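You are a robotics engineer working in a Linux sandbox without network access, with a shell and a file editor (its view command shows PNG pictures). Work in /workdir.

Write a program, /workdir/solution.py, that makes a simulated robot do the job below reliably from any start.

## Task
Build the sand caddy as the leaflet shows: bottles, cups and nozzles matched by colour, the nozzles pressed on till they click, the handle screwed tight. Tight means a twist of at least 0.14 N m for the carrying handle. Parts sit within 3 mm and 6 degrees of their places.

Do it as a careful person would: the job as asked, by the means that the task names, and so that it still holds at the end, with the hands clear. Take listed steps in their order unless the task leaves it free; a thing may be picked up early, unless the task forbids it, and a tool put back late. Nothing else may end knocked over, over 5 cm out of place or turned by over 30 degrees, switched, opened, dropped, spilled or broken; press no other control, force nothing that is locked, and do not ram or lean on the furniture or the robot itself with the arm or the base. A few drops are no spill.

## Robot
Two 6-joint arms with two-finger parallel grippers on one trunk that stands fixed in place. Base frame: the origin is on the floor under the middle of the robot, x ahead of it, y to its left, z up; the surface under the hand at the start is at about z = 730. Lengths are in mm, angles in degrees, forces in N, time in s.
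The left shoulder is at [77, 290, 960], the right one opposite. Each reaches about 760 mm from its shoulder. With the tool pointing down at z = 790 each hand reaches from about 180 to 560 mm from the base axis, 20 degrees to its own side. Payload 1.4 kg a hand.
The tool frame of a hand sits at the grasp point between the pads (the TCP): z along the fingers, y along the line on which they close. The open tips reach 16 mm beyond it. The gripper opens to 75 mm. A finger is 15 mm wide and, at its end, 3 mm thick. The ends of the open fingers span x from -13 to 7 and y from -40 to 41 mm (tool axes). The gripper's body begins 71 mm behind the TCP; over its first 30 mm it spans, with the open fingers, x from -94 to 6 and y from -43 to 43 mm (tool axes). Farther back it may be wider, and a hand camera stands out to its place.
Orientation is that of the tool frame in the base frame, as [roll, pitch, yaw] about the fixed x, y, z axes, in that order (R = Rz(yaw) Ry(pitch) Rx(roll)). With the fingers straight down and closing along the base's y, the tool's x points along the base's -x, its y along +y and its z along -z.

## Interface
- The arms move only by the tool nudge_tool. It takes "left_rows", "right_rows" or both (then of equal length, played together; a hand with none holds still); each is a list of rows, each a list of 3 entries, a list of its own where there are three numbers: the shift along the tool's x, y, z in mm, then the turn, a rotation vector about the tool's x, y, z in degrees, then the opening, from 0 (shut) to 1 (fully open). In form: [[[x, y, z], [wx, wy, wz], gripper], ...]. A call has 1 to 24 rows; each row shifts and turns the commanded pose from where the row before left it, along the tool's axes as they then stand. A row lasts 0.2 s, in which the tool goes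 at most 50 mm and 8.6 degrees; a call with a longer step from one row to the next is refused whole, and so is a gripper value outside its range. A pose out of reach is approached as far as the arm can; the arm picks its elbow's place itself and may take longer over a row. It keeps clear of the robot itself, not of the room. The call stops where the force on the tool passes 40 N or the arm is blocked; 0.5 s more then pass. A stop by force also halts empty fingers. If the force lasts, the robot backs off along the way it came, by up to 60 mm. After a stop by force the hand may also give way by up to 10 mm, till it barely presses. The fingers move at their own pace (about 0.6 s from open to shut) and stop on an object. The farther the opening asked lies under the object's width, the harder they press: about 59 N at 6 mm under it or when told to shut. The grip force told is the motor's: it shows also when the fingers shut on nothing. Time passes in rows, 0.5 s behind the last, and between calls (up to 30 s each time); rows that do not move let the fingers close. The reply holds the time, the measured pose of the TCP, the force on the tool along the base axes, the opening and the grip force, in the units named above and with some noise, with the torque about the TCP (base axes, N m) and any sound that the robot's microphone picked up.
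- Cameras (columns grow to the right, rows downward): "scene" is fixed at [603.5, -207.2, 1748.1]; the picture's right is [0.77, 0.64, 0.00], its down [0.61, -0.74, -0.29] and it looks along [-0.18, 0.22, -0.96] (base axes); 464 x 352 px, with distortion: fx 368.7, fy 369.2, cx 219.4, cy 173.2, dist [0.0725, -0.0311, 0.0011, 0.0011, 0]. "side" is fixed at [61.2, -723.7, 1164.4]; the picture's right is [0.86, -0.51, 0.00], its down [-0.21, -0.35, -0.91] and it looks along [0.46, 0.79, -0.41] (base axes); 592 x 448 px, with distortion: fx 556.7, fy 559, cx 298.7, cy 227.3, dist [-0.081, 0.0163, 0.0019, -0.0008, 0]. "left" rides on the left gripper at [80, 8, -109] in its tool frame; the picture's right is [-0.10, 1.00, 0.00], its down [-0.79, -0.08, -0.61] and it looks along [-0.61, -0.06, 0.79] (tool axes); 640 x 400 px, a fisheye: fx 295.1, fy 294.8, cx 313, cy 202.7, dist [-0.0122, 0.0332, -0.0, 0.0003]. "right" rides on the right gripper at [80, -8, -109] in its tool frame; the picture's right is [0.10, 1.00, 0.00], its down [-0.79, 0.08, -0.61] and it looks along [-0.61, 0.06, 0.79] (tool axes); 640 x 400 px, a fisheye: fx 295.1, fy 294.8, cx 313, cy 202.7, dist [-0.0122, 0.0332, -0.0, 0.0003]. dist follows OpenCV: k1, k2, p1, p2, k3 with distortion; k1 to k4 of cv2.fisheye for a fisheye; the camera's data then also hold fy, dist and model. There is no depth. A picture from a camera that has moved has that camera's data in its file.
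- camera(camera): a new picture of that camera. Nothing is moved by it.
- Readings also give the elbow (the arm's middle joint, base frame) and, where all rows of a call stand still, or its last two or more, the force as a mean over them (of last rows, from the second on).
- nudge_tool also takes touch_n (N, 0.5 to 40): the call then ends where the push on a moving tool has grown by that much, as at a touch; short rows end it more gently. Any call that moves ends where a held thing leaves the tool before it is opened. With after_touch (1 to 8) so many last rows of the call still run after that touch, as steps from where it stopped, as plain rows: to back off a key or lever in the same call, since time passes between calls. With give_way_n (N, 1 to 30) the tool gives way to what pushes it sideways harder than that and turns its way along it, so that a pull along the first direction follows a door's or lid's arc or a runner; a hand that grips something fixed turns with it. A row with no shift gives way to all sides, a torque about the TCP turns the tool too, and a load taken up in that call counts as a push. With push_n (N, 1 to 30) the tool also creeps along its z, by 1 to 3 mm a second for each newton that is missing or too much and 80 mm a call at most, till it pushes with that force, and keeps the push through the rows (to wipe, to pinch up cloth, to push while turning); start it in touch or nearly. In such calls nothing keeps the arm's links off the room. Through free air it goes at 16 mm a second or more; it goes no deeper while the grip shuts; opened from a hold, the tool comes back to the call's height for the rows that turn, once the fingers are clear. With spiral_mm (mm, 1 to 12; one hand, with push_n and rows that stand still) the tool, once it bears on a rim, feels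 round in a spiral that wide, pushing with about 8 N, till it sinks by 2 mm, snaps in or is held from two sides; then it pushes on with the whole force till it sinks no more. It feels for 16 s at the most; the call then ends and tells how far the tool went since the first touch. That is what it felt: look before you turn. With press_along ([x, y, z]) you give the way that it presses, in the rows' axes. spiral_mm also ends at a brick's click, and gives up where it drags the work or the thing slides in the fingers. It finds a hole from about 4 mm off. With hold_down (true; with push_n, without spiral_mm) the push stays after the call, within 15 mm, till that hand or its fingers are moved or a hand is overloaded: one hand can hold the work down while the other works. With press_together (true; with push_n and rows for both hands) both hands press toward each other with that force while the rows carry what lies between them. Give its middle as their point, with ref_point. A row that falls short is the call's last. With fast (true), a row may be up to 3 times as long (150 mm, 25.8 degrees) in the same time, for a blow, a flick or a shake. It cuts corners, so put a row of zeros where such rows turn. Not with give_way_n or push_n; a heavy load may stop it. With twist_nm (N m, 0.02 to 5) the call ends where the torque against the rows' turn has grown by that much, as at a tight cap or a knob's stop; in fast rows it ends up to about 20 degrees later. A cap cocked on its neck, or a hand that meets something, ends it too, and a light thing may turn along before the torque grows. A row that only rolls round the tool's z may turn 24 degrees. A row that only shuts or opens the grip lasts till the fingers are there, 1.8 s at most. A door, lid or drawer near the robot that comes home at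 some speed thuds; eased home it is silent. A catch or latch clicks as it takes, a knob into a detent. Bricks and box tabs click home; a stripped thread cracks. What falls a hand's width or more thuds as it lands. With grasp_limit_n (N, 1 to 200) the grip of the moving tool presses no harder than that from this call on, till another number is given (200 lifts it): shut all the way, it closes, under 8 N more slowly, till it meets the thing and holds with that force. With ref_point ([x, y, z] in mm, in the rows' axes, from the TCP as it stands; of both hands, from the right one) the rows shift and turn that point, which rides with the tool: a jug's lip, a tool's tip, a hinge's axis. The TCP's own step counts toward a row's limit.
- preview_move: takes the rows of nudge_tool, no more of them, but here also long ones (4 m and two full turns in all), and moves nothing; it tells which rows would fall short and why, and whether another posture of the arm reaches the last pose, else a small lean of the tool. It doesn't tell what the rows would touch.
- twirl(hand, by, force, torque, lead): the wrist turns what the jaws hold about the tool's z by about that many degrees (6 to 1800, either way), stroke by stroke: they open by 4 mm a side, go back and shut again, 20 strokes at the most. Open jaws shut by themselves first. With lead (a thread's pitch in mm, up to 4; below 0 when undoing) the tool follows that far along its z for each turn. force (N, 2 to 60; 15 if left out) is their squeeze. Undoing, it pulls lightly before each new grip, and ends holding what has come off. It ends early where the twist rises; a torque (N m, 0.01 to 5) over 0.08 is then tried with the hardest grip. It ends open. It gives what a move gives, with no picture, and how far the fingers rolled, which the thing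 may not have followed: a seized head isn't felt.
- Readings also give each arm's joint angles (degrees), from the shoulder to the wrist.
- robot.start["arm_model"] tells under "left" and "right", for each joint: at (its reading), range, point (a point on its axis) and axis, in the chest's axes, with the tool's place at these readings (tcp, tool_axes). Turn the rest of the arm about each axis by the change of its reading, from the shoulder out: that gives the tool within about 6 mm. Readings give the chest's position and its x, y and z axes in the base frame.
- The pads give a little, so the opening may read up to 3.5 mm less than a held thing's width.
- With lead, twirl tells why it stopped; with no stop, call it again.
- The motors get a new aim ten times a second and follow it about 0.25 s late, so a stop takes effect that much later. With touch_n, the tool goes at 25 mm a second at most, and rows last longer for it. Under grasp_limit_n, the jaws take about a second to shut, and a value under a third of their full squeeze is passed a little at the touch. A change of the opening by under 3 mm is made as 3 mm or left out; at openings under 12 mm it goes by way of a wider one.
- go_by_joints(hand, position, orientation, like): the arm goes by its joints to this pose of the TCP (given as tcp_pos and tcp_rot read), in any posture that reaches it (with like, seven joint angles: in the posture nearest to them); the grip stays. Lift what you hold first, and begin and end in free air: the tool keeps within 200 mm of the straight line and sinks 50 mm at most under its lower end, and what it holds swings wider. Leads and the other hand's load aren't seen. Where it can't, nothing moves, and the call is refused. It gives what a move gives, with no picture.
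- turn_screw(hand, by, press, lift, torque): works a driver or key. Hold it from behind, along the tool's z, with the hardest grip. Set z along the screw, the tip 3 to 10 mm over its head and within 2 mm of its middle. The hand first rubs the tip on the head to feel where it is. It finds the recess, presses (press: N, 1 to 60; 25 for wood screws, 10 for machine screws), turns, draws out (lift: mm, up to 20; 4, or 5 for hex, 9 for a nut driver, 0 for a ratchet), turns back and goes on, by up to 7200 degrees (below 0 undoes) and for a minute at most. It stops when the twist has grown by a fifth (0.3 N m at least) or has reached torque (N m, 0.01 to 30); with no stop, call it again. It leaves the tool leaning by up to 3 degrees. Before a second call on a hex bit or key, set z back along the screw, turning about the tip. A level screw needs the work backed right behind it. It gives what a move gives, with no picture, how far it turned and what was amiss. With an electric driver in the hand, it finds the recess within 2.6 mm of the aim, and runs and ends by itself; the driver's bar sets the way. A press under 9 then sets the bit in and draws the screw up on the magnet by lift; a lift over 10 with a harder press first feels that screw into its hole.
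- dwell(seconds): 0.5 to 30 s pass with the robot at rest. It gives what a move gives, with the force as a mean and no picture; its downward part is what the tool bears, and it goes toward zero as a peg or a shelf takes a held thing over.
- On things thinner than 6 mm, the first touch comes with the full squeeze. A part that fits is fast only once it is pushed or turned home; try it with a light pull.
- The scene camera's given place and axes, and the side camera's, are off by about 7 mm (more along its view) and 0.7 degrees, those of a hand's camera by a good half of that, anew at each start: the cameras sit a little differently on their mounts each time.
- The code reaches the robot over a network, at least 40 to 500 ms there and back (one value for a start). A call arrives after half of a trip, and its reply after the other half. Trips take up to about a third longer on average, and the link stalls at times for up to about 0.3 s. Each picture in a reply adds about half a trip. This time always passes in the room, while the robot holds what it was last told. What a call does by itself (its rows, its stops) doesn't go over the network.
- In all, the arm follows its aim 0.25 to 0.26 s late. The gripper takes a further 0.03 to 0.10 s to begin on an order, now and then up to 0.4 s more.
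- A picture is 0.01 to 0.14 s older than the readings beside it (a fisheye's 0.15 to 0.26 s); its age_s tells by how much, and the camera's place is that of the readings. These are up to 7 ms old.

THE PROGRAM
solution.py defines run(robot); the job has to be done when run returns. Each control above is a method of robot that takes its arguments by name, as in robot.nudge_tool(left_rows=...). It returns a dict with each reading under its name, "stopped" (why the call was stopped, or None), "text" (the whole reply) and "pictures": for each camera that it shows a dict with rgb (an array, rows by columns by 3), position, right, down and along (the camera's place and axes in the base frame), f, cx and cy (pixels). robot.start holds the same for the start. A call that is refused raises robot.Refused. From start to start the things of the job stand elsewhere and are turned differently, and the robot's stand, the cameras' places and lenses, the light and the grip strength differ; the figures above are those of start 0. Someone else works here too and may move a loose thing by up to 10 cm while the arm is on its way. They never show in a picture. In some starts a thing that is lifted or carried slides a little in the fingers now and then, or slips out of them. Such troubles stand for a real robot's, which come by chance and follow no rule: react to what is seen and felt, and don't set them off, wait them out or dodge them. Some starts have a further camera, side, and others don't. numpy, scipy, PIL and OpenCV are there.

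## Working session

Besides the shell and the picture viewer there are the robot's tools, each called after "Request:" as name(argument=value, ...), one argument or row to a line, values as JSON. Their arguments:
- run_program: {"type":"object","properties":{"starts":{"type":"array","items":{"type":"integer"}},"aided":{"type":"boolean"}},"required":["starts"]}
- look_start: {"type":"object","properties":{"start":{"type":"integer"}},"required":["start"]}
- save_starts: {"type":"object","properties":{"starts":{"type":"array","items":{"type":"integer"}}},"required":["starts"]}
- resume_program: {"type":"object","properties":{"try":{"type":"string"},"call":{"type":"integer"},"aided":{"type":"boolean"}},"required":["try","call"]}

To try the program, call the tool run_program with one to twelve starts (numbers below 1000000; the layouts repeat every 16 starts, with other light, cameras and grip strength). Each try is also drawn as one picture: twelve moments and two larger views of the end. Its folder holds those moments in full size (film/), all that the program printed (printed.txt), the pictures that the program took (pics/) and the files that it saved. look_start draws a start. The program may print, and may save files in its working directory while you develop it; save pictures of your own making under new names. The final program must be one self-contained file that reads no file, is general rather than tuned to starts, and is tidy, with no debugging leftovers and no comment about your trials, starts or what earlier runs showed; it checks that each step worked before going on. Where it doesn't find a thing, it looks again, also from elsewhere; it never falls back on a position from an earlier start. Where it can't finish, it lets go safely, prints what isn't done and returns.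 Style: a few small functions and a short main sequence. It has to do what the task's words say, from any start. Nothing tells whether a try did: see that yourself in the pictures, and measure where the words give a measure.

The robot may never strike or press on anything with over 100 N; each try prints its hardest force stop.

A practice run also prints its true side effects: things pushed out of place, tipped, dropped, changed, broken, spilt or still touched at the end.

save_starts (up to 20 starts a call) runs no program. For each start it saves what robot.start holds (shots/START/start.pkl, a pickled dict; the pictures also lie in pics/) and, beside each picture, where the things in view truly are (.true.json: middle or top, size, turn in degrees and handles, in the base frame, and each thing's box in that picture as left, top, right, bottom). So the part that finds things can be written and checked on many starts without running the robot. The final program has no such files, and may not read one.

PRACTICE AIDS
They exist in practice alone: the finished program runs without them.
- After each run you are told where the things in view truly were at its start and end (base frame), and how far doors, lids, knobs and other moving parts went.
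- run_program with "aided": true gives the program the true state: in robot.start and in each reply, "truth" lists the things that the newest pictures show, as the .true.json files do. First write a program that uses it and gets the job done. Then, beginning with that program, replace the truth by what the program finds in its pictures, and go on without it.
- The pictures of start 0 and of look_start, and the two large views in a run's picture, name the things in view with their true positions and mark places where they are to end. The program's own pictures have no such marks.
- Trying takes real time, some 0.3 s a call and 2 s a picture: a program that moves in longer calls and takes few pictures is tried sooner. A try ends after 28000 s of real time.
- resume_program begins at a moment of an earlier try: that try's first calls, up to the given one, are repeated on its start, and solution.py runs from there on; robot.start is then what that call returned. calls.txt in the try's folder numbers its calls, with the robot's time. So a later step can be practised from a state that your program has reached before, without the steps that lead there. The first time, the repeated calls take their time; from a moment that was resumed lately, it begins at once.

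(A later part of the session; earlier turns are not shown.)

```bash
cd /workdir && ls && wc -l src/*.py && cat src/a_geometry.py src/b_vision.py
```

```text
__pycache__
build.py
cal0.pkl
cal1.pkl
cal_004_start12.pkl
cal_004_start8.pkl
core.py
dev.py
devlib.py
dump.py
edit.py
exp1.py
exp10.py
exp2.py
exp3.py
exp4.py
exp5.py
exp6.py
exp7.py
exp8.py
exp9.py
finger.pkl
full.py
geo.py
kin.py
mont.py
offline.py
peek.py
pics
runs
shots
solution.py
src
src_v1
start0
t1.py
t10.py
t11.py
t12.py
t13.py
t14.py
t15.py
t16.py
t17.py
t18.py
t19.py
t2.py
t20.py
t21.py
t22.py
t23.py
t24.py
t25.py
t3.py
t4.py
t5.py
t6.py
t7.py
t8.py
t9.py
vis0.py
vis1.py
  193 src/a_geometry.py
  224 src/b_vision.py
  212 src/c_arm.py
  152 src/d_scene.py
  135 src/e_handling.py
  258 src/f_task.py
 1174 total
"""Build the sand caddy: bottles into their cups, nozzles onto the bottles, the handle onto the stud.

Every part is a turned shape whose outline is fitted to the hand cameras' pictures. The same fits
calibrate the arms, whose true poses differ from their readings. Lengths are in mm, angles in degrees.
"""
from contextlib import suppress

import cv2
import numpy as np
from numpy.linalg import inv, norm
from scipy.ndimage import gaussian_filter1d
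from scipy.spatial.transform import Rotation

COLOURS = ["red", "yellow", "green", "blue", "purple"]  # the cups, anticlockwise
TABLE = 730.0
TRAY_FLOOR = TABLE + 4
CUP_RING, CUP_FLOOR, CUP_RIM = 56.0, 14.0, 31.4
STUD_TOP, COLLAR_TOP, COLLAR_WIDTH, THREAD = 34.0, 20.0, 22.0, 4.0
SHOULDER, BOTTLE_TOP, HANDLE_TOP = 68.2, 77.0, 157.0
UP = np.array([0.0, 0.0, 1.0])


class Failure(Exception):
    """A step that could not be done."""


# ---------------------------------------------------------------- rigid motions

def pose(turn=(0, 0, 0), at=(0, 0, 0)):
    """A 4x4 pose from a rotation (vector or matrix) and a place."""
    turn = np.asarray(turn, float)
    result = np.eye(4)
    result[:3, :3] = turn if turn.ndim == 2 else cv2.Rodrigues(np.radians(turn))[0]
    result[:3, 3] = at
    return result


def step(change):
    """The pose of a shift and a rotation vector, given as six numbers."""
    return pose(change[3:], change[:3])


def change(motion):
    """The six numbers of a pose: the reverse of step."""
    return np.r_[motion[:3, 3], Rotation.from_matrix(motion[:3, :3]).as_rotvec(degrees=True)]


def apply(motion, points):
    return np.asarray(points, float) @ motion[:3, :3].T + motion[:3, 3]


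def shifted(start, by):
    return pose(at=by) @ start


def between(start, goal, part):
    return start @ step(change(inv(start) @ goal) * part)


def lean_of(upright):
    """How far a pose's z axis is from the vertical."""
    return np.degrees(np.arccos(np.clip(upright[2, 2], -1, 1)))


def pointing(heading, tilt, at=(0, 0, 0)):
    """A tool pose whose fingers point down, tilted forward along the heading."""
    return pose((0, 0, heading), at) @ pose((0, 180 - tilt, 0))


def heading_of(tool):
    return np.degrees(np.arctan2(-tool[0, 1], tool[1, 1]))


def block(low, high, spacing=16):
    """A grid of points that fills a box."""
    axes = [np.linspace(a, b, int((b - a) / spacing) + 2) for a, b in zip(low, high)]
    return np.stack(np.meshgrid(*axes), -1).reshape(-1, 3)


# ---------------------------------------------------------------- the parts

class Lathe:
    """A turned surface, from profile points (radius, height, paint of the face that starts there)."""

    def __init__(self, *profile):
        self.points = np.array([point[:2] for point in profile], float)
        self.paints = np.array([point[2] for point in profile[:-1]], "U12")
        self.start, self.run = self.points[:-1], np.diff(self.points, axis=0)
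        self.run[self.run[:, 1] == 0, 1] = 0.01
        self.middle = UP * (self.points[:, 1].min() + self.points[:, 1].max()) / 2
        self.reach = norm(self.points - self.middle[1:], axis=1).max()

    def hit(self, eye, rays):
        """For each ray, the distance (in ray lengths) to the surface and the paint there."""
        slope = np.where(np.abs(rays[:, 2:]) < 1e-6, 1e-6, rays[:, 2:])
        near, span = (self.start[:, 1] - eye[2]) / slope, self.run[:, 1] / slope
        p, q = eye[:2] + near[..., None] * rays[:, None, :2], span[..., None] * rays[:, None, :2]
        a = (q * q).sum(2) - self.run[:, 0] ** 2
        b = (p * q).sum(2) - self.start[:, 0] * self.run[:, 0]
        c = (p * p).sum(2) - self.start[:, 0] ** 2
        with np.errstate(all="ignore"):
            root = np.sqrt(b * b - a * c)
            along = np.stack([(root - b) / a, (-root - b) / a])
            depth = near + along * span
            depth = np.where((along >= 0) & (along <= 1) & (depth > 0), depth, np.inf).min(0)
        return depth.min(1), self.paints[depth.argmin(1)]

    def lines(self, eye, spacing):
        """Points and tangents on every line that may show as an edge from the eye."""
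        points, tangents = [], []
        facing = np.arctan2(eye[1], eye[0])
        for radius, height in self.points[self.points[:, 0] > 0]:
            angle = facing + np.linspace(0, 2 * np.pi, int(2 * np.pi * radius / spacing) + 4, endpoint=False)
            points.append(np.c_[radius * np.cos(angle), radius * np.sin(angle), np.full(len(angle), height)])
            tangents.append(np.c_[-np.sin(angle), np.cos(angle), 0 * angle])
        for (radius, height), (widen, rise) in zip(self.start, self.run):
            count = int(abs(rise) / spacing)
            cosine = (radius + widen / rise * (eye[2] - height)) / (norm(eye[:2]) + 1e-9)
            if count and abs(cosine) < 1:
                for angle in facing + np.arccos(cosine) * np.array([-1, 1]):
                    out = np.array([np.cos(angle), np.sin(angle), 0])
                    line = widen * out + rise * UP
                    points.append(radius * out + height * UP + np.outer((np.arange(count) + 0.5) / count, line))
                    tangents.append(np.tile(line / norm(line), (count, 1)))
        return np.vstack(points), np.vstack(tangents)


class Thing:
    """A part of the caddy. Its place is relative to its carrier: a hand, another part or (None) the room."""

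    def __init__(self, kind, colour, radius, height, surfaces):
        self.kind, self.colour, self.radius, self.height = kind, colour, radius, height
        self.name = kind if colour not in COLOURS else f"{colour} {kind}"
        self.paint = f"{colour} sand" if kind == "bottle" else colour
        self.surfaces = surfaces
        self.carrier, self.place, self.stood = None, None, None
        self.base, self.home, self.entry = None, None, None  # what it goes on, its place there, how deep it goes on

    @property
    def pose(self):
        return self.place if self.carrier is None else self.carrier.pose @ self.place

    @property
    def seat(self):
        return (self.base.pose @ self.home)[:3, 3]

    def put(self, where, carrier=None):
        self.carrier, self.place = carrier, where if carrier is None else inv(carrier.pose) @ where


def cup_place(colour):
    """The middle of a cup's floor on the foot."""
    angle = np.radians(72 * COLOURS.index(colour))
    return pose(at=(CUP_RING * np.cos(angle), CUP_RING * np.sin(angle), CUP_FLOOR))


def make_foot():
    rim = CUP_RIM - CUP_FLOOR
    cups = [(Lathe((21.05, 0, c), (21.05, rim, c), (17.75, rim, c), (17.75, 0, c)), cup_place(c)) for c in COLOURS]
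    disc = Lathe((85, 0, "plain"), (85, CUP_FLOOR, "plain"), (11, CUP_FLOOR, "plain"), (11, COLLAR_TOP, "plain"),
                 (4, COLLAR_TOP, "plain"), (4, STUD_TOP, "plain"), (0, STUD_TOP, ""))
    return Thing("foot", None, 85, STUD_TOP, cups + [(disc, pose())])


def make_bottle(c):
    sand = f"{c} sand"
    shape = Lathe((0, 0, sand), (15.5, 0, sand), (16.4, 1, sand), (16.4, 59.6, "white"), (17, 63, "white"), (13, SHOULDER, "white"),
                  (9, SHOULDER, "white"), (9, 75, "white"), (7, BOTTLE_TOP, "white"), (0, BOTTLE_TOP, ""))
    return Thing("bottle", c, 17, BOTTLE_TOP, [(shape, pose())])


def make_nozzle(c):
    shape = Lathe((0, 0, c), (12.3, 0, c), (12.3, 11.7, c), (11, 13.2, c), (5.95, 13.2, c), (2.1, 31, c), (0, 31, ""))
    return Thing("nozzle", c, 12.5, 31, [(shape, pose())])


def make_handle():
    shape = Lathe((0, 0, "plain"), (11, 0, "plain"), (11, 14, "plain"), (10.5, 14, "wood"), (7.4, 29, "wood"), (7.4, 121, "wood"),
                  (11, 129, "wood"), (17, 133, "wood"), (17, 152, "wood"), (12, HANDLE_TOP, "wood"), (0, HANDLE_TOP, ""))
    return Thing("handle", "wood", 17, HANDLE_TOP, [(shape, pose())])


def make_parts():
    """The foot, and the parts that go on it in the leaflet's order."""
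    foot, handle = make_foot(), make_handle()
    bottles, nozzles = [make_bottle(c) for c in COLOURS[::-1]], [make_nozzle(c) for c in COLOURS[::-1]]
    for bottle, nozzle in zip(bottles, nozzles):
        bottle.base, bottle.home, bottle.entry = foot, cup_place(bottle.colour), CUP_RIM - CUP_FLOOR
        nozzle.base, nozzle.home, nozzle.entry = bottle, pose(at=UP * SHOULDER), BOTTLE_TOP - SHOULDER
    handle.base, handle.home, handle.entry = foot, pose(at=UP * COLLAR_TOP), STUD_TOP - COLLAR_TOP
    return foot, bottles, nozzles, handle


# ---------------------------------------------------------------- pictures

# paint: its direction in the plane of log(red / green) and log(blue / green), the tolerance, the least strength
PAINTS = {"red": (0, 22, 0.3), "yellow": (-82, 11, 0.5), "green": (-152, 18, 0.25), "blue": (120, 24, 0.22),
          "purple": (62, 24, 0.25), "wood": (-57, 18, 0.25), "red sand": (-3, 22, 0.2), "yellow sand": (-79, 12, 0.3),
          "green sand": (-138, 26, 0.16), "blue sand": (107, 24, 0.13), "purple sand": (58, 20, 0.15)}
# a finger's outline in tool axes (y counts from its pad): down the outer side, round the tip, up the pad's far edge
FINGER = np.array([[8.39, 22.18, -54.76], [8.0, 8.73, -21.36], [7.75, 6.21, -14.6], [7.26, 2.62, 7.92], [7.6, 1.26, 12.3],
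                   [4.9, 0, 15.02], [-5.29, 0, 15.23], [-17.5, 0, 1.72], [-32.47, 0, -22.28], [-49.64, 0, -47.31]])


def chroma(rgb):
    logs = np.log(np.maximum(rgb, 0) + 6)
    return logs[..., 0] - logs[..., 1], logs[..., 2] - logs[..., 1]


def likeness(rgb, paint):
    """How much colours look like a paint, from 0 to 1."""
    red, blue = chroma(rgb)
    hue, tolerance, strength = PAINTS[paint]
    off = (np.degrees(np.arctan2(blue, red)) - hue + 180) % 360 - 180
    return np.clip(2 - 1.2 * np.abs(off) / tolerance, 0, 1) * np.clip(2 * np.hypot(red, blue) / strength - 1, 0, 1)


def bounds(inner, outer, paint):
    """How much the colours on the two sides of an edge look like the border of a paint, from 0 to 1."""
    inside, outside = (red + 1j * blue for red, blue in (chroma(inner), chroma(outer)))
    if paint == "finger":
        return np.clip((105 - inner.max(2)) / 25, 0, 1) * (outer.sum(2) > 1.2 * inner.sum(2))
    if paint == "wood":
        return likeness(inner, paint)
    if paint == "white":
        return np.clip(2.5 - abs(inside) / 0.07, 0, 1) * np.clip(0.5 + abs(outside) / 0.3, 0, 1)
    if paint.endswith("sand"):  # a bottle's glossy wall takes on some of the colour behind it
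        hue, _, strength = PAINTS[paint]
        pure = 2.4 * strength * np.exp(1j * np.radians(hue))
        share = (inside - outside) * np.conj(pure - outside) / (abs(pure - outside) + 0.05) / abs(pure)
        tinted = np.clip(8 * (inside / pure).real, 0, 1) * np.clip(4 - 4 * (outside / pure).real, 0, 1)
        return tinted * np.clip(5 * share.real - 0.5, 0, 1) * np.clip(3 - abs(np.angle(share, deg=True)) / 15, 0, 1)
    as_strong = np.clip(2 * abs(outside) / (abs(inside) + 1e-6) - 0.6, 0, 1)
    return likeness(inner, paint) * (1 - 0.9 * likeness(outer, paint) * as_strong)


def balanced(rgb):
    """The picture without its colour cast, judged by its grey things."""
    sample = cv2.GaussianBlur(rgb, (0, 0), 1.5)[::3, ::3].reshape(-1, 3)
    tints = np.stack(chroma(sample[(sample.max(1) > 30) & (sample.max(1) < 245)]), 1)
    cast = np.zeros(2)
    for window in (0.2, 0.14, 0.1, 0.07, 0.07):
        grey = tints[norm(tints - cast, axis=1) < window]
        cast = grey.mean(0) if len(grey) else cast
    return rgb / np.exp([cast[0], 0, cast[1]]).astype(np.float32)


class Picture:
    """A hand camera's picture. Points and rays are in the camera's frame."""

    def __init__(self, data):
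        self.rgb = balanced(np.asarray(data["rgb"], np.float32))
        self.focal, self.centre = np.array([data["f"], data["fy"]]), np.array([data["cx"], data["cy"]])
        self.lens = np.array(data["dist"], float)
        self.clear = np.zeros(self.rgb.shape[:2], np.uint8)
        cv2.circle(self.clear, tuple(int(c) for c in self.centre), int(1.12 * self.focal[0]), 1, -1)
        self.clear[:4] = self.clear[-4:] = self.clear[:, :4] = self.clear[:, -4:] = 0

    def pixels(self, points):
        out = np.maximum(norm(points[..., :2], axis=-1), 1e-9)
        angle = np.arctan2(out, points[..., 2])
        bent = angle * np.polyval([*self.lens[::-1], 1], angle * angle)
        return points[..., :2] * (bent / out)[..., None] * self.focal + self.centre

    def ray(self, pixel):
        flat = (np.asarray(pixel) - self.centre) / self.focal
        angles = np.linspace(0, 1.5, 300)
        angle = np.interp(norm(flat), angles * np.polyval([*self.lens[::-1], 1], angles ** 2), angles)
        return np.r_[flat / (norm(flat) + 1e-9) * np.sin(angle), np.cos(angle)]

    def sample(self, pixels, image=None):
        """The picture's (or another layer's) values at a grid of pixels."""
        pixels = pixels.astype(np.float32)
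        return cv2.remap(self.rgb if image is None else image, pixels[..., 0], pixels[..., 1], cv2.INTER_LINEAR)

    def shows(self, pixels):
        return self.sample(pixels[None], self.clear)[0] > 0 if len(pixels) else np.zeros(0, bool)

    def hide_gripper(self, tool, opening):
        body = [[8, y, -60] for y in (-70, -35, 0, 35, 70)] + [[30, y, -110] for y in (70, 0, -70)]
        finger = np.vstack([[8, 32, -64], FINGER, [-85, 0, -62], [8, 0, -75]]) + [0, opening / 2, 0]
        for corners in (np.array(body), finger, finger * [1, -1, 1]):
            shape = self.pixels(apply(tool, corners)).round().astype(np.int32)
            cv2.fillPoly(self.clear, [shape], 0)
            cv2.polylines(self.clear, [shape], True, 0, 5)

    def blobs(self, paint):
        """The middles and areas of the patches of a paint, largest first."""
        mask = (likeness(cv2.GaussianBlur(self.rgb, (0, 0), 1), paint) > 0.7).astype(np.uint8) & self.clear
        _, _, stats, middles = cv2.connectedComponentsWithStats(mask)
        found = sorted(zip(middles[1:], stats[1:, cv2.CC_STAT_AREA]), key=lambda blob: -blob[1])
        return [blob for blob in found if blob[1] >= 15]

    def edges(self, pixels, normals, paints, reach):
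        """How far along each normal the edge of its paint lies, and how clear that edge is (0 to 1)."""
        offsets = np.arange(-round(reach) - 4, round(reach) + 4.01, 0.5)
        line = pixels[:, None] + offsets[:, None] * normals[:, None]
        across = normals[:, None, ::-1] * [1, -1]
        colours = sum(self.sample(line + side * across) for side in (-1, 0, 1)) / 3
        vivid = colours - 0.6 * colours.mean(2, keepdims=True)
        slope = 2 * norm(gaussian_filter1d(vivid, 1.6, axis=1, order=1, mode="nearest"), axis=2)
        smooth = gaussian_filter1d(colours, 1.5, axis=1, mode="nearest")
        inner, outer = smooth[:, 4:-12], smooth[:, 13:-3]
        fitting = np.zeros(inner.shape[:2])
        for paint in set(paints):
            fitting[paints == paint] = bounds(inner[paints == paint], outer[paints == paint], paint)
        before, here, after, offsets = slope[:, 7:-9], slope[:, 8:-8], slope[:, 9:-7], offsets[8:-8]
        score = np.sqrt(here) * fitting * (here >= before) * (here > after) * (1 - 0.4 * (offsets / reach) ** 2)
        best = np.arange(len(score)), score.argmax(1)
        finer = 0.25 * (before - after)[best] / np.minimum((before - 2 * here + after)[best], -1e-6)
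        found = (score[best] > 0) & (fitting[best] > 0.4) & (here[best] > 2.5)
        return np.where(found, offsets[best[1]] + finer, 0), found * np.clip(here[best] / 8, 0, 1)


def sand_colour(picture, bottle):
    """The colour of the sand in a bottle at a pose, allowing for the ground that its wall mirrors; None if hidden."""
    eye, tints = inv(bottle)[:3, 3], []
    for radius, heights, arc in ((16.4, (53, 55, 57), 0.8), (32, (0,), 1.8)):
        angles = np.arctan2(eye[1], eye[0]) + np.linspace(-arc, arc, 11)
        pixels = picture.pixels(apply(bottle, [(radius * np.cos(a), radius * np.sin(a), z) for a in angles for z in heights]))
        if picture.shows(pixels).mean() < 0.4:
            return None
        tints.append(complex(*chroma(np.median(picture.sample(pixels[None])[0, picture.shows(pixels)], axis=0))))
    return max(COLOURS, key=lambda c: ((tints[0] - 0.4 * tints[1]) * np.exp(-1j * np.radians(PAINTS[f"{c} sand"][0]))).real)


def cast(scene, rays):
    """What rays from the camera meet in a scene {thing: pose}: its number in the scene, the paint and the depth."""
    who, paints, depths = np.full(len(rays), -1), np.full(len(rays), "", "U12"), np.full(len(rays), np.inf)
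    for number, (thing, where) in enumerate(scene.items()):
        for lathe, offset in thing.surfaces:
            near = np.flatnonzero(norm(np.cross(rays, apply(where @ offset, lathe.middle)), axis=1)
                                  < lathe.reach * norm(rays, axis=1))
            if len(near):
                back = inv(where @ offset)
                depth, paint = lathe.hit(back[:3, 3], rays[near] @ back[:3, :3].T)
                first = depth < depths[near]
                who[near[first]], paints[near[first]], depths[near[first]] = number, paint[first], depth[first]
    return who, paints, depths


def outline(picture, scene, thing):
    """The visible borders of a thing's paints: points (in its frame), their pixels' outward normals, the paints."""
    where, number = scene[thing], list(scene).index(thing)
    points, tangents = [], []
    for lathe, offset in thing.surfaces:
        if set(lathe.paints) != {"plain"}:
            on, along = lathe.lines(inv(where @ offset)[:3, 3], np.clip(norm(where[:3, 3]) / 110, 1.2, 4))
            points.append(apply(offset, on))
            tangents.append(along @ (where @ offset)[:3, :3].T)
    points, tangents = np.vstack(points), np.vstack(tangents)
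    seen = apply(where, points)
    side = np.cross(seen, tangents)
    side /= norm(side, axis=1, keepdims=True) + 1e-9
    (who_a, paint_a, depth_a), (who_b, paint_b, depth_b) = cast(scene, seen - 0.03 * side), cast(scene, seen + 0.03 * side)
    own_a = (who_a == number) & (paint_a != "plain") & (np.abs(depth_a - 1) < 0.03)
    own_b = (who_b == number) & (paint_b != "plain") & (np.abs(depth_b - 1) < 0.03)
    own_a &= ~(own_b & (paint_a == "white"))
    pixels = picture.pixels(seen)
    normals = (picture.pixels(seen + 0.1 * tangents) - pixels)[:, ::-1] * [1, -1]
    normals /= norm(normals, axis=1, keepdims=True) + 1e-12
    outward = ((picture.pixels(seen + 0.1 * side) - pixels) * normals).sum(1) * np.where(own_a, 1, -1)
    differ = paint_a.astype("U3") != paint_b.astype("U3")  # a cup and the sand of its colour look too much alike
    keep = differ & (own_a | own_b) & picture.shows(pixels)
    return points[keep], (normals * np.sign(outward)[:, None])[keep], np.where(own_a, paint_a, paint_b)[keep]


def fit(picture, borders, locate, mean, covariance, reaches):
    """Find the unknowns that lay borders on the picture's edges.

    borders(x) lists groups of (points, normals, paints); locate(x) gives each group's pose in the camera's frame.
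    Returns the unknowns, their covariance and, for each group, how many points show and how many lie on an edge.
    """
    x, prior = mean.copy(), inv(covariance)
    for reach in reaches:
        groups = borders(x)
        normals, paints = np.vstack([group[1] for group in groups]), np.concatenate([group[2] for group in groups])
        if not len(paints):
            return mean, covariance, [(0, 0)] * len(groups)

        def pixels(at):
            return picture.pixels(np.vstack([apply(where, group[0]) for where, group in zip(locate(at), groups)]))

        here = pixels(x)
        offsets, clarity = picture.edges(here, normals, paints, reach)
        slopes = np.array([((pixels(x + 0.01 * unit) - here) * normals).sum(1) / 0.01 for unit in np.eye(len(x))]).T
        move = np.zeros(len(x))
        for scale in reach * np.array([1, 0.5, 0.3, 0.3]):
            weights = clarity / (1 + ((slopes @ move - offsets) / scale) ** 2) ** 2 / (1.5 * scale) ** 2
            information = slopes.T @ (slopes * weights[:, None]) + prior
            move = np.linalg.solve(information, slopes.T @ (weights * offsets) + prior @ (mean - x))
        x = x + move
    on_edge = (clarity > 0) & (np.abs(slopes @ move - offsets) < 1.1)
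    parts = np.split(on_edge, np.cumsum([len(group[0]) for group in groups])[:-1])
    return x, inv(information), [(len(part), int(part.sum())) for part in parts]


def find_mount(picture, mount, opening):
    """The camera's true pose in the tool's frame, from the fingers' outline in its picture."""
    ends = FINGER + [0, opening / 2, 0]
    points = np.linspace(ends[:-1], ends[1:], 15)[1::2].reshape(-1, 3)
    tangents = np.tile(np.diff(ends, axis=0), (7, 1))
    points, tangents = np.vstack([points, points * [1, -1, 1]]), np.vstack([tangents, tangents * [-1, 1, -1]])

    def locate(x):
        return [inv(mount @ step(x))]

    def borders(x):
        seen, further = (picture.pixels(apply(locate(x)[0], points + part * tangents)) for part in (0, 0.01))
        normals = (further - seen)[:, ::-1] * [-1, 1]
        return [(points, normals / norm(normals, axis=1, keepdims=True), np.full(len(points), "finger"))]

    spread = np.diag(np.square([2, 2, 5, 0.3, 0.3, 0.3]))
    x, _, [(shown, matched)] = fit(picture, borders, locate, np.zeros(6), spread, (22, 16, 12, 8, 5, 3, 2, 2))
    return mount @ step(x), matched / shown
```

```bash
cd /workdir && cat src/c_arm.py src/d_scene.py
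```

```text
# ---------------------------------------------------------------- the arms

JOINTS = [0, 1, 3, 4, 5, 6]
FRICTION = np.array([0.27, 0.8, 0.65, 0.5, 0.45, 0.38])  # how far a moving joint trails its command
STIFFNESS = np.radians([80, 80, 80, 11, 11, 11])  # N m for a degree of trailing
PLAY = np.array([0.15, 0, 0, 0, 0.08, 0.08])  # how far a link trails its motor
# an arm's unknown errors: its base's pose, its joints' zeros, its sag, its hand's pose, and the hand's passing error
BASE, ZEROS, SAG, HAND, PASSING = slice(0, 6), slice(6, 12), slice(12, 15), slice(15, 21), slice(21, 27)
ERROR_SPREAD = np.array([15, 15, 4, 0.6, 0.8, 3, 0.1, 0.8, 0.8, 3, 2, 1.5, 0.3, 0.2, 0.3,
                         0.7, 0.5, 0.7, 0.2, 0.25, 0.2, 0.4, 0.5, 0.4, 0.1, 0.1, 0.1])
GIVE = 0.15  # mm that the hand gives, unread, for a newton
ELBOW_BEND = 38  # the least bend at which the elbow still steers well
STAND_FRONT, STAND_TOP = 168, 876  # the hand has to stay before or above the robot's stand
# the hand's rails, motor, camera and camera boom
HAND_BULK = np.vstack([block((-94, -75, -95), (8, 75, -62)), block((-90, -45, -240), (0, 45, -95), 25),
                       block((62, -26, -128), (98, 26, -92)), block((0, -10, -130), (62, 10, -110))])


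class Arm:
    """One arm: its kinematics, its calibration against the pictures, and its moves."""

    def __init__(self, robot, side, things):
        self.robot, self.side, self.things = robot, side, things
        start, model = robot.start, robot.start["arm_model"][side]
        chest = pose(Rotation.from_matrix(np.transpose(start["chest axes"])).as_matrix(), start["chest position"])
        self.zero, self.limits = np.array(model["at"])[JOINTS], np.array(model["range"])[JOINTS]
        self.points = apply(chest, model["point"])[JOINTS]
        self.axes = np.array(model["axis"])[JOINTS] @ chest[:3, :3].T
        self.axes /= norm(self.axes, axis=1, keepdims=True)
        self.home = chest @ pose(Rotation.from_matrix(np.transpose(model["tool_axes"])).as_matrix(), model["tcp"])
        self.base = self.points[0]
        self.errors, self.doubt = np.zeros(len(ERROR_SPREAD)), np.diag(ERROR_SPREAD ** 2)
        self.motors = self.links = self.zero
        self.trim, self.clicked = np.zeros(6), False
        self.read(start)
        self.command, self.grip = self.motors, 1.0
        camera = start["pictures"][side]
        axes = Rotation.from_matrix(np.transpose([camera["right"], camera["down"], camera["along"]])).as_matrix()
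        self.mount = inv(self.chain(self.motors)[0]) @ pose(axes, camera["position"])

    def chain(self, angles):
        """The tool's pose at these joint angles, with each joint's axis and point."""
        link, axes, points = np.eye(4), [], []
        for axis, point, angle in zip(self.axes, self.points, angles - self.zero):
            axes.append(link[:3, :3] @ axis)
            points.append(apply(link, point))
            turn = pose(axis * angle)
            turn[:3, 3] = point - turn[:3, :3] @ point
            link = link @ turn
        return link @ self.home, np.array(axes), np.array(points)

    def jacobian(self, angles):
        """The tool's shift (mm) and turn for a radian of each joint."""
        tool, axes, points = self.chain(angles)
        return np.vstack([np.cross(axes, tool[:3, 3] - points).T, axes.T])

    def true(self, links, errors=None):
        """Where the hand truly is when its links are at these angles."""
        errors = self.errors if errors is None else errors
        upper, fore, wrist = np.radians(np.cumsum(links[1:4]))
        sag = np.r_[0, errors[SAG] * [np.sin(upper), np.sin(fore), np.sin(wrist)], 0, 0]
        stand = pose(errors[BASE][3:], self.base + errors[BASE][:3]) @ pose(at=-self.base)
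        return stand @ self.chain(links + errors[ZEROS] + sag)[0] @ step(errors[HAND] + errors[PASSING])

    @property
    def pose(self):
        return self.true(self.links)

    @property
    def load(self):
        return next((thing for thing in self.things if thing.carrier is self), None)

    def grips(self, width):
        return abs(self.opening - width) < 5

    def solve(self, goal, near=None, model=None):
        """The joint angles that put the hand at a pose, or None."""
        angles, weights = self.links if near is None else near, np.array([1, 1, 1, 200, 200, 200])
        for _ in range(30):
            tool = (model or self.true)(angles)
            miss = np.r_[goal[:3, 3] - tool[:3, 3], np.radians(change(goal @ inv(tool))[3:])] * weights
            if np.abs(miss).max() < 0.02:
                return angles
            slopes = self.jacobian(angles) * weights[:, None]
            turn = np.degrees(np.linalg.solve(slopes.T @ slopes + 20 * np.eye(6), slopes.T @ miss))
            angles = np.clip(angles + turn * min(1, 25 / np.abs(turn).max()), *(self.limits + [2, -2]).T)
        return None

    def reaches(self, goal):
        bulk, angles = apply(goal, HAND_BULK), self.solve(goal)
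        over_stand = (bulk[:, 0] < STAND_FRONT) & (bulk[:, 2] < STAND_TOP)
        return angles is not None and angles[2] > ELBOW_BEND and not over_stand.any()

    def may_go(self, goal):
        """Ask the robot whether it would go to a pose."""
        row = change(inv(self.chain(self.command)[0]) @ self.chain(self.solve(goal))[0])
        rows = {f"{self.side}_rows": [[row[:3].tolist(), row[3:].tolist(), self.grip]]}
        return "fall short" not in self.robot.preview_move(**rows)["text"]

    def read(self, reply):
        side = self.side
        tool = pose(Rotation.from_euler("xyz", reply[f"{side}_tcp_rot"], degrees=True).as_matrix(), reply[f"{side}_tcp_pos"])
        rounded = np.array(reply[f"{side}_joint angles"])[JOINTS]
        exact = self.solve(tool, rounded, lambda angles: self.chain(angles)[0])
        self.motors = rounded if exact is None else exact
        self.links = np.clip(self.links, self.motors - PLAY, self.motors + PLAY)
        self.opening, self.squeeze = reply[f"{side}_opening"], reply[f"{side}_grasp_force"]
        self.force, self.torque = np.array(reply[f"{side}_wrist_force"]), np.array(reply[f"{side}_torque"])
        self.clicked |= "snap" in reply["text"] or "click" in reply["text"]

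    def send(self, commands, rest=2, **options):
        """Play joint commands, one a row, and then rest for some rows. Tells whether they ran without a stop."""
        tools, rows = [self.chain(angles)[0] for angles in [self.command, *commands]], []
        for here, there in zip(tools, tools[1:]):
            whole = change(inv(here) @ there)
            count = int(max(norm(whole[:3]) / 48, norm(whole[3:]) / 8.4)) + 1
            for index in range(count):
                row = change(inv(between(here, there, index / count)) @ between(here, there, (index + 1) / count))
                rows.append([row[:3].tolist(), row[3:].tolist(), self.grip])
        rows += [[[0, 0, 0], [0, 0, 0], self.grip]] * rest
        for first in range(0, len(rows), 24):
            reply = self.robot.nudge_tool(**{f"{self.side}_rows": rows[first:first + 24]}, **options)
            self.read(reply)
            if reply["stopped"] or "out of reach" in reply["text"]:
                self.anchor()
                return False
        self.command = commands[-1] if commands else self.command
        return True

    def anchor(self):
        """Command the pose that the arm is in: that takes all push out of it, and makes its command known."""
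        tool, self.command = self.chain(self.motors)[0], self.motors
        angles = Rotation.from_matrix(tool[:3, :3]).as_euler("xyz", degrees=True)
        with suppress(self.robot.Refused):
            self.read(self.robot.go_by_joints(hand=self.side, position=tool[:3, 3].tolist(), orientation=angles.tolist()))

    def follow(self, path, rest=2, **options):
        """Take the hand through true poses, one a row, each joint led by as much as its friction holds it back."""
        links, commands = self.links, []
        lead = np.clip(self.command - links - self.trim, -1.5 * FRICTION - PLAY, 1.5 * FRICTION + PLAY)
        for goal in path:
            ahead = self.solve(goal, links)
            if ahead is None:
                raise Failure(f"the {self.side} hand can't reach {goal[:3, 3].round()}")
            lead = lead + (np.sign(ahead - links) * (FRICTION + PLAY) - lead) * (1 - np.exp(-np.abs(ahead - links) / 0.7))
            self.trim = self.trim * np.exp(-norm(ahead - links) / 25)
            commands.append(ahead + lead + self.trim)
            links = ahead
        return self.send(commands, rest, **options)

    def lead_for(self, force, point):
        """How far the command must lead the joints to press with a force at a point (in the tool's frame)."""
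        here = apply(self.pose, point)
        slopes = np.array([apply(self.true(self.links + 0.1 * unit), point) - here for unit in np.eye(6)]) / np.radians(0.1)
        return slopes @ force / 1000 / STIFFNESS

    def glide(self, *goals, pace=30, rest=2, **options):
        """Move in straight lines through true poses, at so many mm a row."""
        path = [self.pose]
        for goal in goals:
            start, whole = path[-1], change(inv(path[-1]) @ goal)
            count = int(max(norm(whole[:3]) / pace, norm(whole[3:]) / 6.5)) + 1
            path += [between(start, goal, (index + 1) / count) for index in range(count)]
        return self.follow(path[1:], rest, **options)

    def settle(self, goal, point=(0, 0, 0), within=1.5):
        """Correct till a point (in the tool's frame) is that near to where the goal pose has it, trimming joints that hang."""
        for _ in range(4):
            if norm((apply(self.pose, point) - apply(goal, point)) * [1, 1, 0.6]) > within:
                before = self.solve(goal) - self.links
                self.glide(goal, pace=12, rest=1)
                miss = self.solve(goal) - self.links
                self.trim = self.trim + np.clip(0.5 * miss, -0.4, 0.4) * (miss * before > 0.6 * before ** 2)

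    def set_opening(self, width, **options):
        self.grip = float(np.clip(width / 75, 0, 1))
        self.send([], rest=2, **options)

    def picture(self):
        picture = Picture(self.robot.camera(camera=self.side)["pictures"][self.side])
        picture.hide_gripper(inv(self.mount), self.opening)
        return picture

    def look(self, loose, reaches=None):
        sighting = Sighting(self, self.picture(), loose, reaches or NEAR)
        if any(sighting.sees(thing) for thing in loose):
            sighting.accept()
        return sighting

    def bearing(self, point):
        return np.degrees(np.arctan2(point[1] - self.base[1], point[0] - self.base[0]))

    def within_reach(self, goal):
        """The pose, drawn toward the arm's base (or raised clear of the stand) as far as it has to be."""
        inward = (self.base - goal[:3, 3]) * [1, 1, 0]
        for distance in range(0, 200, 8):
            for way in (inward / norm(inward), UP):
                if self.reaches(shifted(goal, way * distance)):
                    return shifted(goal, way * distance)
        raise Failure(f"the {self.side} hand can't get near {goal[:3, 3].round()}")

    def calibrate_mount(self):
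        for attempt in range(3):
            picture = Picture((self.robot.camera(camera=self.side) if attempt else self.robot.start)["pictures"][self.side])
            mount, match = find_mount(picture, self.mount, self.opening)
            if match > 0.6:
                self.mount = mount
                return
            self.glide(shifted(self.pose, (-15, 0, 15)))
        raise Failure(f"the {self.side} camera doesn't show its fingers")


# ---------------------------------------------------------------- seeing where things are

# how far a thing may be from where it is thought to be: shifts along and turns about its own axes
STILL = (0, 0, 0, 0, 0, 0)
RESTING = (2, 2, 0.5, 0, 0, 0)
ROUGH = (12, 12, 2, 0, 0, 0)
SEATED = (0.8, 0.8, 0, 0, 0, 0)
HELD = (2, 0.5, 1, 1, 2, 0)
SLID = (5, 1, 5, 2, 8, 0)
FOOT_RESTING = (1.5, 1.5, 0, 0, 0, 1)
FOOT_ROUGH = (12, 12, 0, 0, 0, 8)
# what counts as seen: the least number of border points, and the share of them that has to lie on edges
SEEN = {"foot": (100, 0.55), "bottle": (55, 0.42), "nozzle": (25, 0.6), "handle": (70, 0.55)}
NEAR, FAR = (6, 4, 2.5, 2), (16, 11, 7, 4, 2.5, 2)  # how many pixels an edge is sought from its border, round by round


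class Sighting:
    """One picture fitted with the arm's errors and the places of some things ({thing: spread}) as unknowns."""

    def __init__(self, arm, picture, loose, reaches=NEAR):
        self.arm, self.loose = arm, {thing: np.flatnonzero(spread) for thing, spread in loose.items()}
        self.things = [thing for thing in arm.things if thing.place is not None]
        spreads = np.concatenate([np.array(spread, float)[self.loose[thing]] for thing, spread in loose.items()])
        mean = np.r_[arm.errors, 0 * spreads]
        covariance = np.diag(np.r_[0 * arm.errors, spreads ** 2])
        covariance[:len(arm.errors), :len(arm.errors)] = arm.doubt
        mean[PASSING] = covariance[PASSING] = covariance[:, PASSING] = 0
        covariance[PASSING, PASSING] = np.diag(ERROR_SPREAD[PASSING] ** 2)

        def borders(x):
            scene = dict(zip(self.things, self.in_camera(x, self.things)))
            return [outline(picture, scene, thing) for thing in loose]

        self.x, self.covariance, counts = fit(picture, borders, lambda x: self.in_camera(x, loose), mean, covariance, reaches)
        self.shown = {thing: shown for thing, (shown, _) in zip(loose, counts)}
        self.match = {thing: matched / max(shown, SEEN[thing.kind][0]) for thing, (shown, matched) in zip(loose, counts)}
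        for thing, where in zip(loose, self.in_camera(self.x, loose)):
            if thing.kind == "bottle" and thing.carrier is None and sand_colour(picture, where) != thing.colour:
                self.match[thing] = 0

    def places(self, x):
        places, first = {}, len(self.arm.errors)
        for thing, free in self.loose.items():
            move = np.zeros(6)
            move[free] = x[first:first + len(free)]
            middle = pose(at=UP * thing.height / 2)
            places[thing], first = thing.place @ middle @ step(move) @ inv(middle), first + len(free)
        return places

    def in_camera(self, x, things):
        hand, places = self.arm.true(self.arm.links, x[:len(self.arm.errors)]), self.places(x)

        def where(thing):
            if not isinstance(thing, Thing):
                return hand if thing is self.arm else pose() if thing is None else thing.pose
            return where(thing.carrier) @ places.get(thing, thing.place)

        back = inv(hand @ self.arm.mount)
        return [back @ where(thing) for thing in things]

    def sees(self, thing):
        return self.match[thing] > SEEN[thing.kind][1]

    def accept(self):
        count = len(self.arm.errors)
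        for thing, place in self.places(self.x).items():
            if self.sees(thing):
                thing.place = place
        self.arm.errors, self.arm.doubt = self.x[:count], self.covariance[:count, :count]


def on_plane(arm, picture, pixel, height):
    """Where a pixel's ray meets a level plane; None if that is not on the table's reachable part."""
    camera = arm.pose @ arm.mount
    ray = camera[:3, :3] @ picture.ray(pixel)
    if ray[2] > -0.1:
        return None
    point = camera[:3, 3] + ray * (height - camera[2, 3]) / ray[2]
    return point if 150 < point[0] < 680 else None


def guess_foot(arm, picture, height):
    """The foot's pose from the ring of coloured patches at a height above the table, or None."""
    spots = {colour: [point[:2] for point in (on_plane(arm, picture, middle, TABLE + height) for middle, _ in picture.blobs(colour)[:8])
                      if point is not None] for colour in COLOURS}
    cups = {colour: complex(*cup_place(colour)[:2, 3]) for colour in COLOURS}
    spots = [(cups[colour], complex(*spot)) for colour in COLOURS for spot in spots[colour]]
    best = []
    for cup_a, spot_a in spots:
        for cup_b, spot_b in spots:
            if cup_a != cup_b and abs(abs(spot_b - spot_a) / abs(cup_b - cup_a) - 1) < 0.2:
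                turn = (spot_b - spot_a) / (cup_b - cup_a)
                agree = [(cup, spot) for cup, spot in spots if abs(spot_a + (cup - cup_a) * turn - spot) < 17]
                best = max(best, agree, key=lambda pairs: len({cup for cup, _ in pairs}))
    if len({cup for cup, _ in best}) < 4:
        return None
    cups, spots = np.array(best).T
    turn = np.angle(np.vdot(cups - cups.mean(), spots - spots.mean()))
    middle = spots.mean() - cups.mean() * np.exp(1j * turn)
    return pose((0, 0, np.degrees(turn)), (middle.real, middle.imag, TABLE))


def colour_patches(arm, picture, thing):
    """Poses in which a thing may stand, judged by the patches of its colour."""
    points = [on_plane(arm, picture, middle, TABLE + 0.4 * thing.height) for middle, _ in picture.blobs(thing.paint)[:8]]
    return [pose(at=(*point[:2], TABLE + 3)) for point in points if point is not None and norm(point - arm.pose[:3, 3]) < 400]


def shaft_edges(arm, picture, handle):
    """Poses in which the handle may stand, judged by the contrast along both its sides."""
    back, profile = inv(arm.pose @ arm.mount), handle.surfaces[0][0].points
    heights = np.linspace(20, 145, 12)
    radii = np.interp(heights, profile[:, 1], profile[:, 0])[:, None]
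    feet = np.array([(x, y, TABLE + 3) for x in range(200, 660, 4) for y in range(-600, 200, 3)], np.float32)
    middles = apply(back, feet[:, None] + heights[:, None] * UP)
    across = np.cross(middles, back[:3, 2])
    across /= norm(across, axis=2, keepdims=True)
    score = 1
    for side in (-1, 1):
        inner, outer = (picture.pixels(middles + side * (radii + by) * across) for by in (-2.5, 2.5))
        shown = picture.sample(inner, picture.clear) & picture.sample(outer, picture.clear)
        inner, outer = picture.sample(inner), picture.sample(outer)
        score = score * (np.minimum(norm(inner - outer, axis=2), 30) * likeness(inner, "wood") * shown).mean(1)
    poses = []
    for _ in range(3):
        poses.append(pose(at=feet[score.argmax()]))
        score = score * (norm(feet - feet[score.argmax()], axis=1) > 25)
    return poses


def spot(arm, picture, thing):
    """Place a loose thing by a picture: where it was, or else anywhere. Tells whether it shows."""
    known = thing.place
    if known is not None:
        sighting = Sighting(arm, picture, {thing: RESTING}, FAR)
        if sighting.sees(thing):
            sighting.accept()
            return True
    others = [other for other in arm.things if other is not thing and other.place is not None]
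    best, best_place = None, known
    for guess in (shaft_edges if thing.kind == "handle" else colour_patches)(arm, picture, thing):
        if all(norm((other.pose - guess)[:2, 3]) > other.radius for other in others):
            thing.put(guess)
            sighting = Sighting(arm, picture, {thing: ROUGH}, FAR)
            if sighting.sees(thing) and (best is None or sighting.match[thing] > best.match[thing]):
                best, best_place = sighting, guess
    thing.place = best_place
    if best:
        best.accept()
    return best is not None
```

```bash
cd /workdir && cat src/e_handling.py
```

```text
# ---------------------------------------------------------------- moving among the things

BLADE = np.linspace(FINGER, np.roll(FINGER, 1, axis=0), 4).reshape(-1, 3)
GRIP_HEIGHT = {"bottle": 58, "nozzle": 19.5, "handle": 146}  # where the grasp point goes, above the thing's bottom
LIFT = {"bottle": (90, 85), "nozzle": (40, 45), "handle": (25, 105)}  # the room needed above where it stood and its seat


def clearance(arm, tool, opening, ignored=None):
    """How far the hand at a pose, with its load, stays from the other things."""
    blade = BLADE + [0, opening / 2, 0]
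    points = [HAND_BULK, blade, blade * [1, -1, 1]]
    if arm.load:
        half = 0.8 * arm.load.radius
        points.append(apply(arm.load.place, block((-half, -half, 0), (half, half, arm.load.height))))
    points, least = apply(tool, np.vstack(points)), np.inf
    for thing in arm.things:
        if thing.place is not None and thing.carrier is not arm and thing is not ignored:
            local = apply(inv(thing.pose), points)
            gaps = np.c_[norm(local[:, :2], axis=1) - thing.radius, np.maximum(local[:, 2] - thing.height, -local[:, 2])]
            least = min(least, (norm(np.maximum(gaps, 0), axis=1) + np.minimum(gaps.max(1), 0)).min())
    return least


def travel(arm, goal, floor=0):
    """Go up, across and down to a pose, as low as the things on the way allow, but not under the floor."""
    start = arm.pose
    for height in np.arange(max(start[2, 3], goal[2, 3], floor), TABLE + 330, 15):
        ends = [arm.within_reach(shifted(end, UP * (height - end[2, 3]))) for end in (start, goal)]
        gaps = [clearance(arm, between(*ends, part), arm.opening) for part in np.linspace(0, 1, 25)]
        if min(gaps) >= min(20, gaps[0] - 2, gaps[-1] - 2) > 5:
            break
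    if not arm.glide(*[end for end in ends if min(norm((end - other)[:3, 3]) for other in (start, goal)) > 3], goal, pace=40):
        raise Failure(f"the {arm.side} hand was stopped on its way")


def view(arm, point, height, tilt=15, turn=0):
    """A hand pose at a height above the table from which the camera looks at a point just beyond the fingertips."""
    tool = pointing(arm.bearing(point) + turn, tilt, (*point[:2], TABLE + height))
    return arm.within_reach(shifted(tool, tool[:3, 0] * [1, 1, 0] * 0.35 * height))


def clearest(arm, options, opening, rise, ignored=None):
    """Of (cost, pose) options, the best one for coming down to from above: clear of things and within reach."""
    def worth(option):
        cost, tool = option
        return min(18, *(clearance(arm, shifted(tool, UP * up), opening, ignored) for up in (0, 25, 50))) - cost

    for _, tool in sorted(options, key=worth, reverse=True):
        if arm.reaches(tool) and arm.reaches(shifted(tool, UP * rise)) and arm.may_go(tool):
            return tool
    raise Failure(f"the {arm.side} hand finds no pose that it can reach")


def best_grasp(arm, thing):
    """The best grasp of a standing thing among those with which it can also be put on its seat."""
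    def can_place(tilt):
        over = thing.seat + UP * GRIP_HEIGHT[thing.kind]
        tools = (pointing(arm.bearing(over) + turn, tilt, over) for turn in (0, 40, -40, 80, -80))
        return any(arm.reaches(tool) and arm.reaches(shifted(tool, UP * LIFT[thing.kind][1])) for tool in tools)

    point = apply(thing.pose, UP * GRIP_HEIGHT[thing.kind])
    options = [(0.3 * abs(tilt - 12) + 0.05 * abs(turn), pointing(arm.bearing(point) + turn, tilt, point))
               for tilt in filter(can_place, (-5, 3, 12, 18, 24, 30)) for turn in range(-80, 81, 20)]
    return clearest(arm, options, 2 * thing.radius + 18, LIFT[thing.kind][0], thing)


def holding(thing, at, heading):
    """The hand pose that has the held thing upright with its bottom at a point."""
    hand = inv(thing.place)
    return pose((0, 0, heading - heading_of(hand)), at) @ hand


def headings(arm, thing, at):
    """The hand poses, with their costs, that have the held thing upright at a point."""
    return [(0.05 * abs(turn), holding(thing, at, arm.bearing(at) + turn)) for turn in range(-100, 101, 20)]


def loose_things(arm):
    """The parts on an arm's side that are still to be put on."""
    kinds = ("bottle",) if arm.side == "left" else ("nozzle", "handle")
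    return [thing for thing in arm.things if thing.kind in kinds and thing.carrier is None]


def search(arm, *wanted):
    """Look over the arm's side of the table, from one place after another, till some things are found."""
    left = 1 if arm.side == "left" else -1
    for x, y in ((540, 310), (330, 330), (520, 130), (520, 480), (330, 100)):
        travel(arm, view(arm, (x, left * y), 225, tilt=5), TABLE + 225)
        picture = arm.picture()
        found = [thing for thing in loose_things(arm) if spot(arm, picture, thing)]
        wanted = [thing for thing in wanted if thing not in found]
        if not wanted:
            return
    raise Failure(f"the {wanted[0].name} is nowhere to be seen")


def take(arm, thing):
    """Pick a thing up."""
    for _ in range(5):
        if thing.place is None:
            search(arm, thing)
        grasp, planned = best_grasp(arm, thing), thing.pose
        arm.grip = (2 * thing.radius + 18) / 75
        travel(arm, shifted(grasp, UP * (thing.height - GRIP_HEIGHT[thing.kind] + 32)))
        if not spot(arm, arm.picture(), thing):
            thing.place = None
        elif norm((thing.pose - planned)[:3, 3]) < 12:
            grasp = shifted(grasp, (thing.pose - planned)[:3, 3])
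            arm.glide(grasp, pace=15)
            arm.settle(grasp, within=2.5)
            arm.set_opening(0)
            if arm.grips(2 * thing.radius):
                thing.stood = thing.pose[:3, 3]
                thing.put(pose((0, 0, heading_of(arm.pose)), thing.stood), arm)
                thing.place[1, 3] = 0
                arm.glide(shifted(arm.pose, UP * 25), pace=10, rest=0)
                return
            arm.set_opening(2 * thing.radius + 18)
    raise Failure(f"the {thing.name} could not be taken")


def let_go(arm, thing, where, carrier=None):
    arm.set_opening(2 * thing.radius + 18)
    thing.carrier, thing.place = carrier, where
    arm.glide(shifted(arm.pose, UP * (thing.height - GRIP_HEIGHT[thing.kind] + 36)))


def put_back(arm, thing):
    """Set the held thing down where it was taken from."""
    heading = heading_of(clearest(arm, headings(arm, thing, thing.stood), 2 * thing.radius + 18, 25))
    travel(arm, holding(thing, thing.stood + UP * 20, heading))
    arm.glide(holding(thing, thing.stood - UP, heading), pace=4)
    let_go(arm, thing, pose(at=thing.stood))
```

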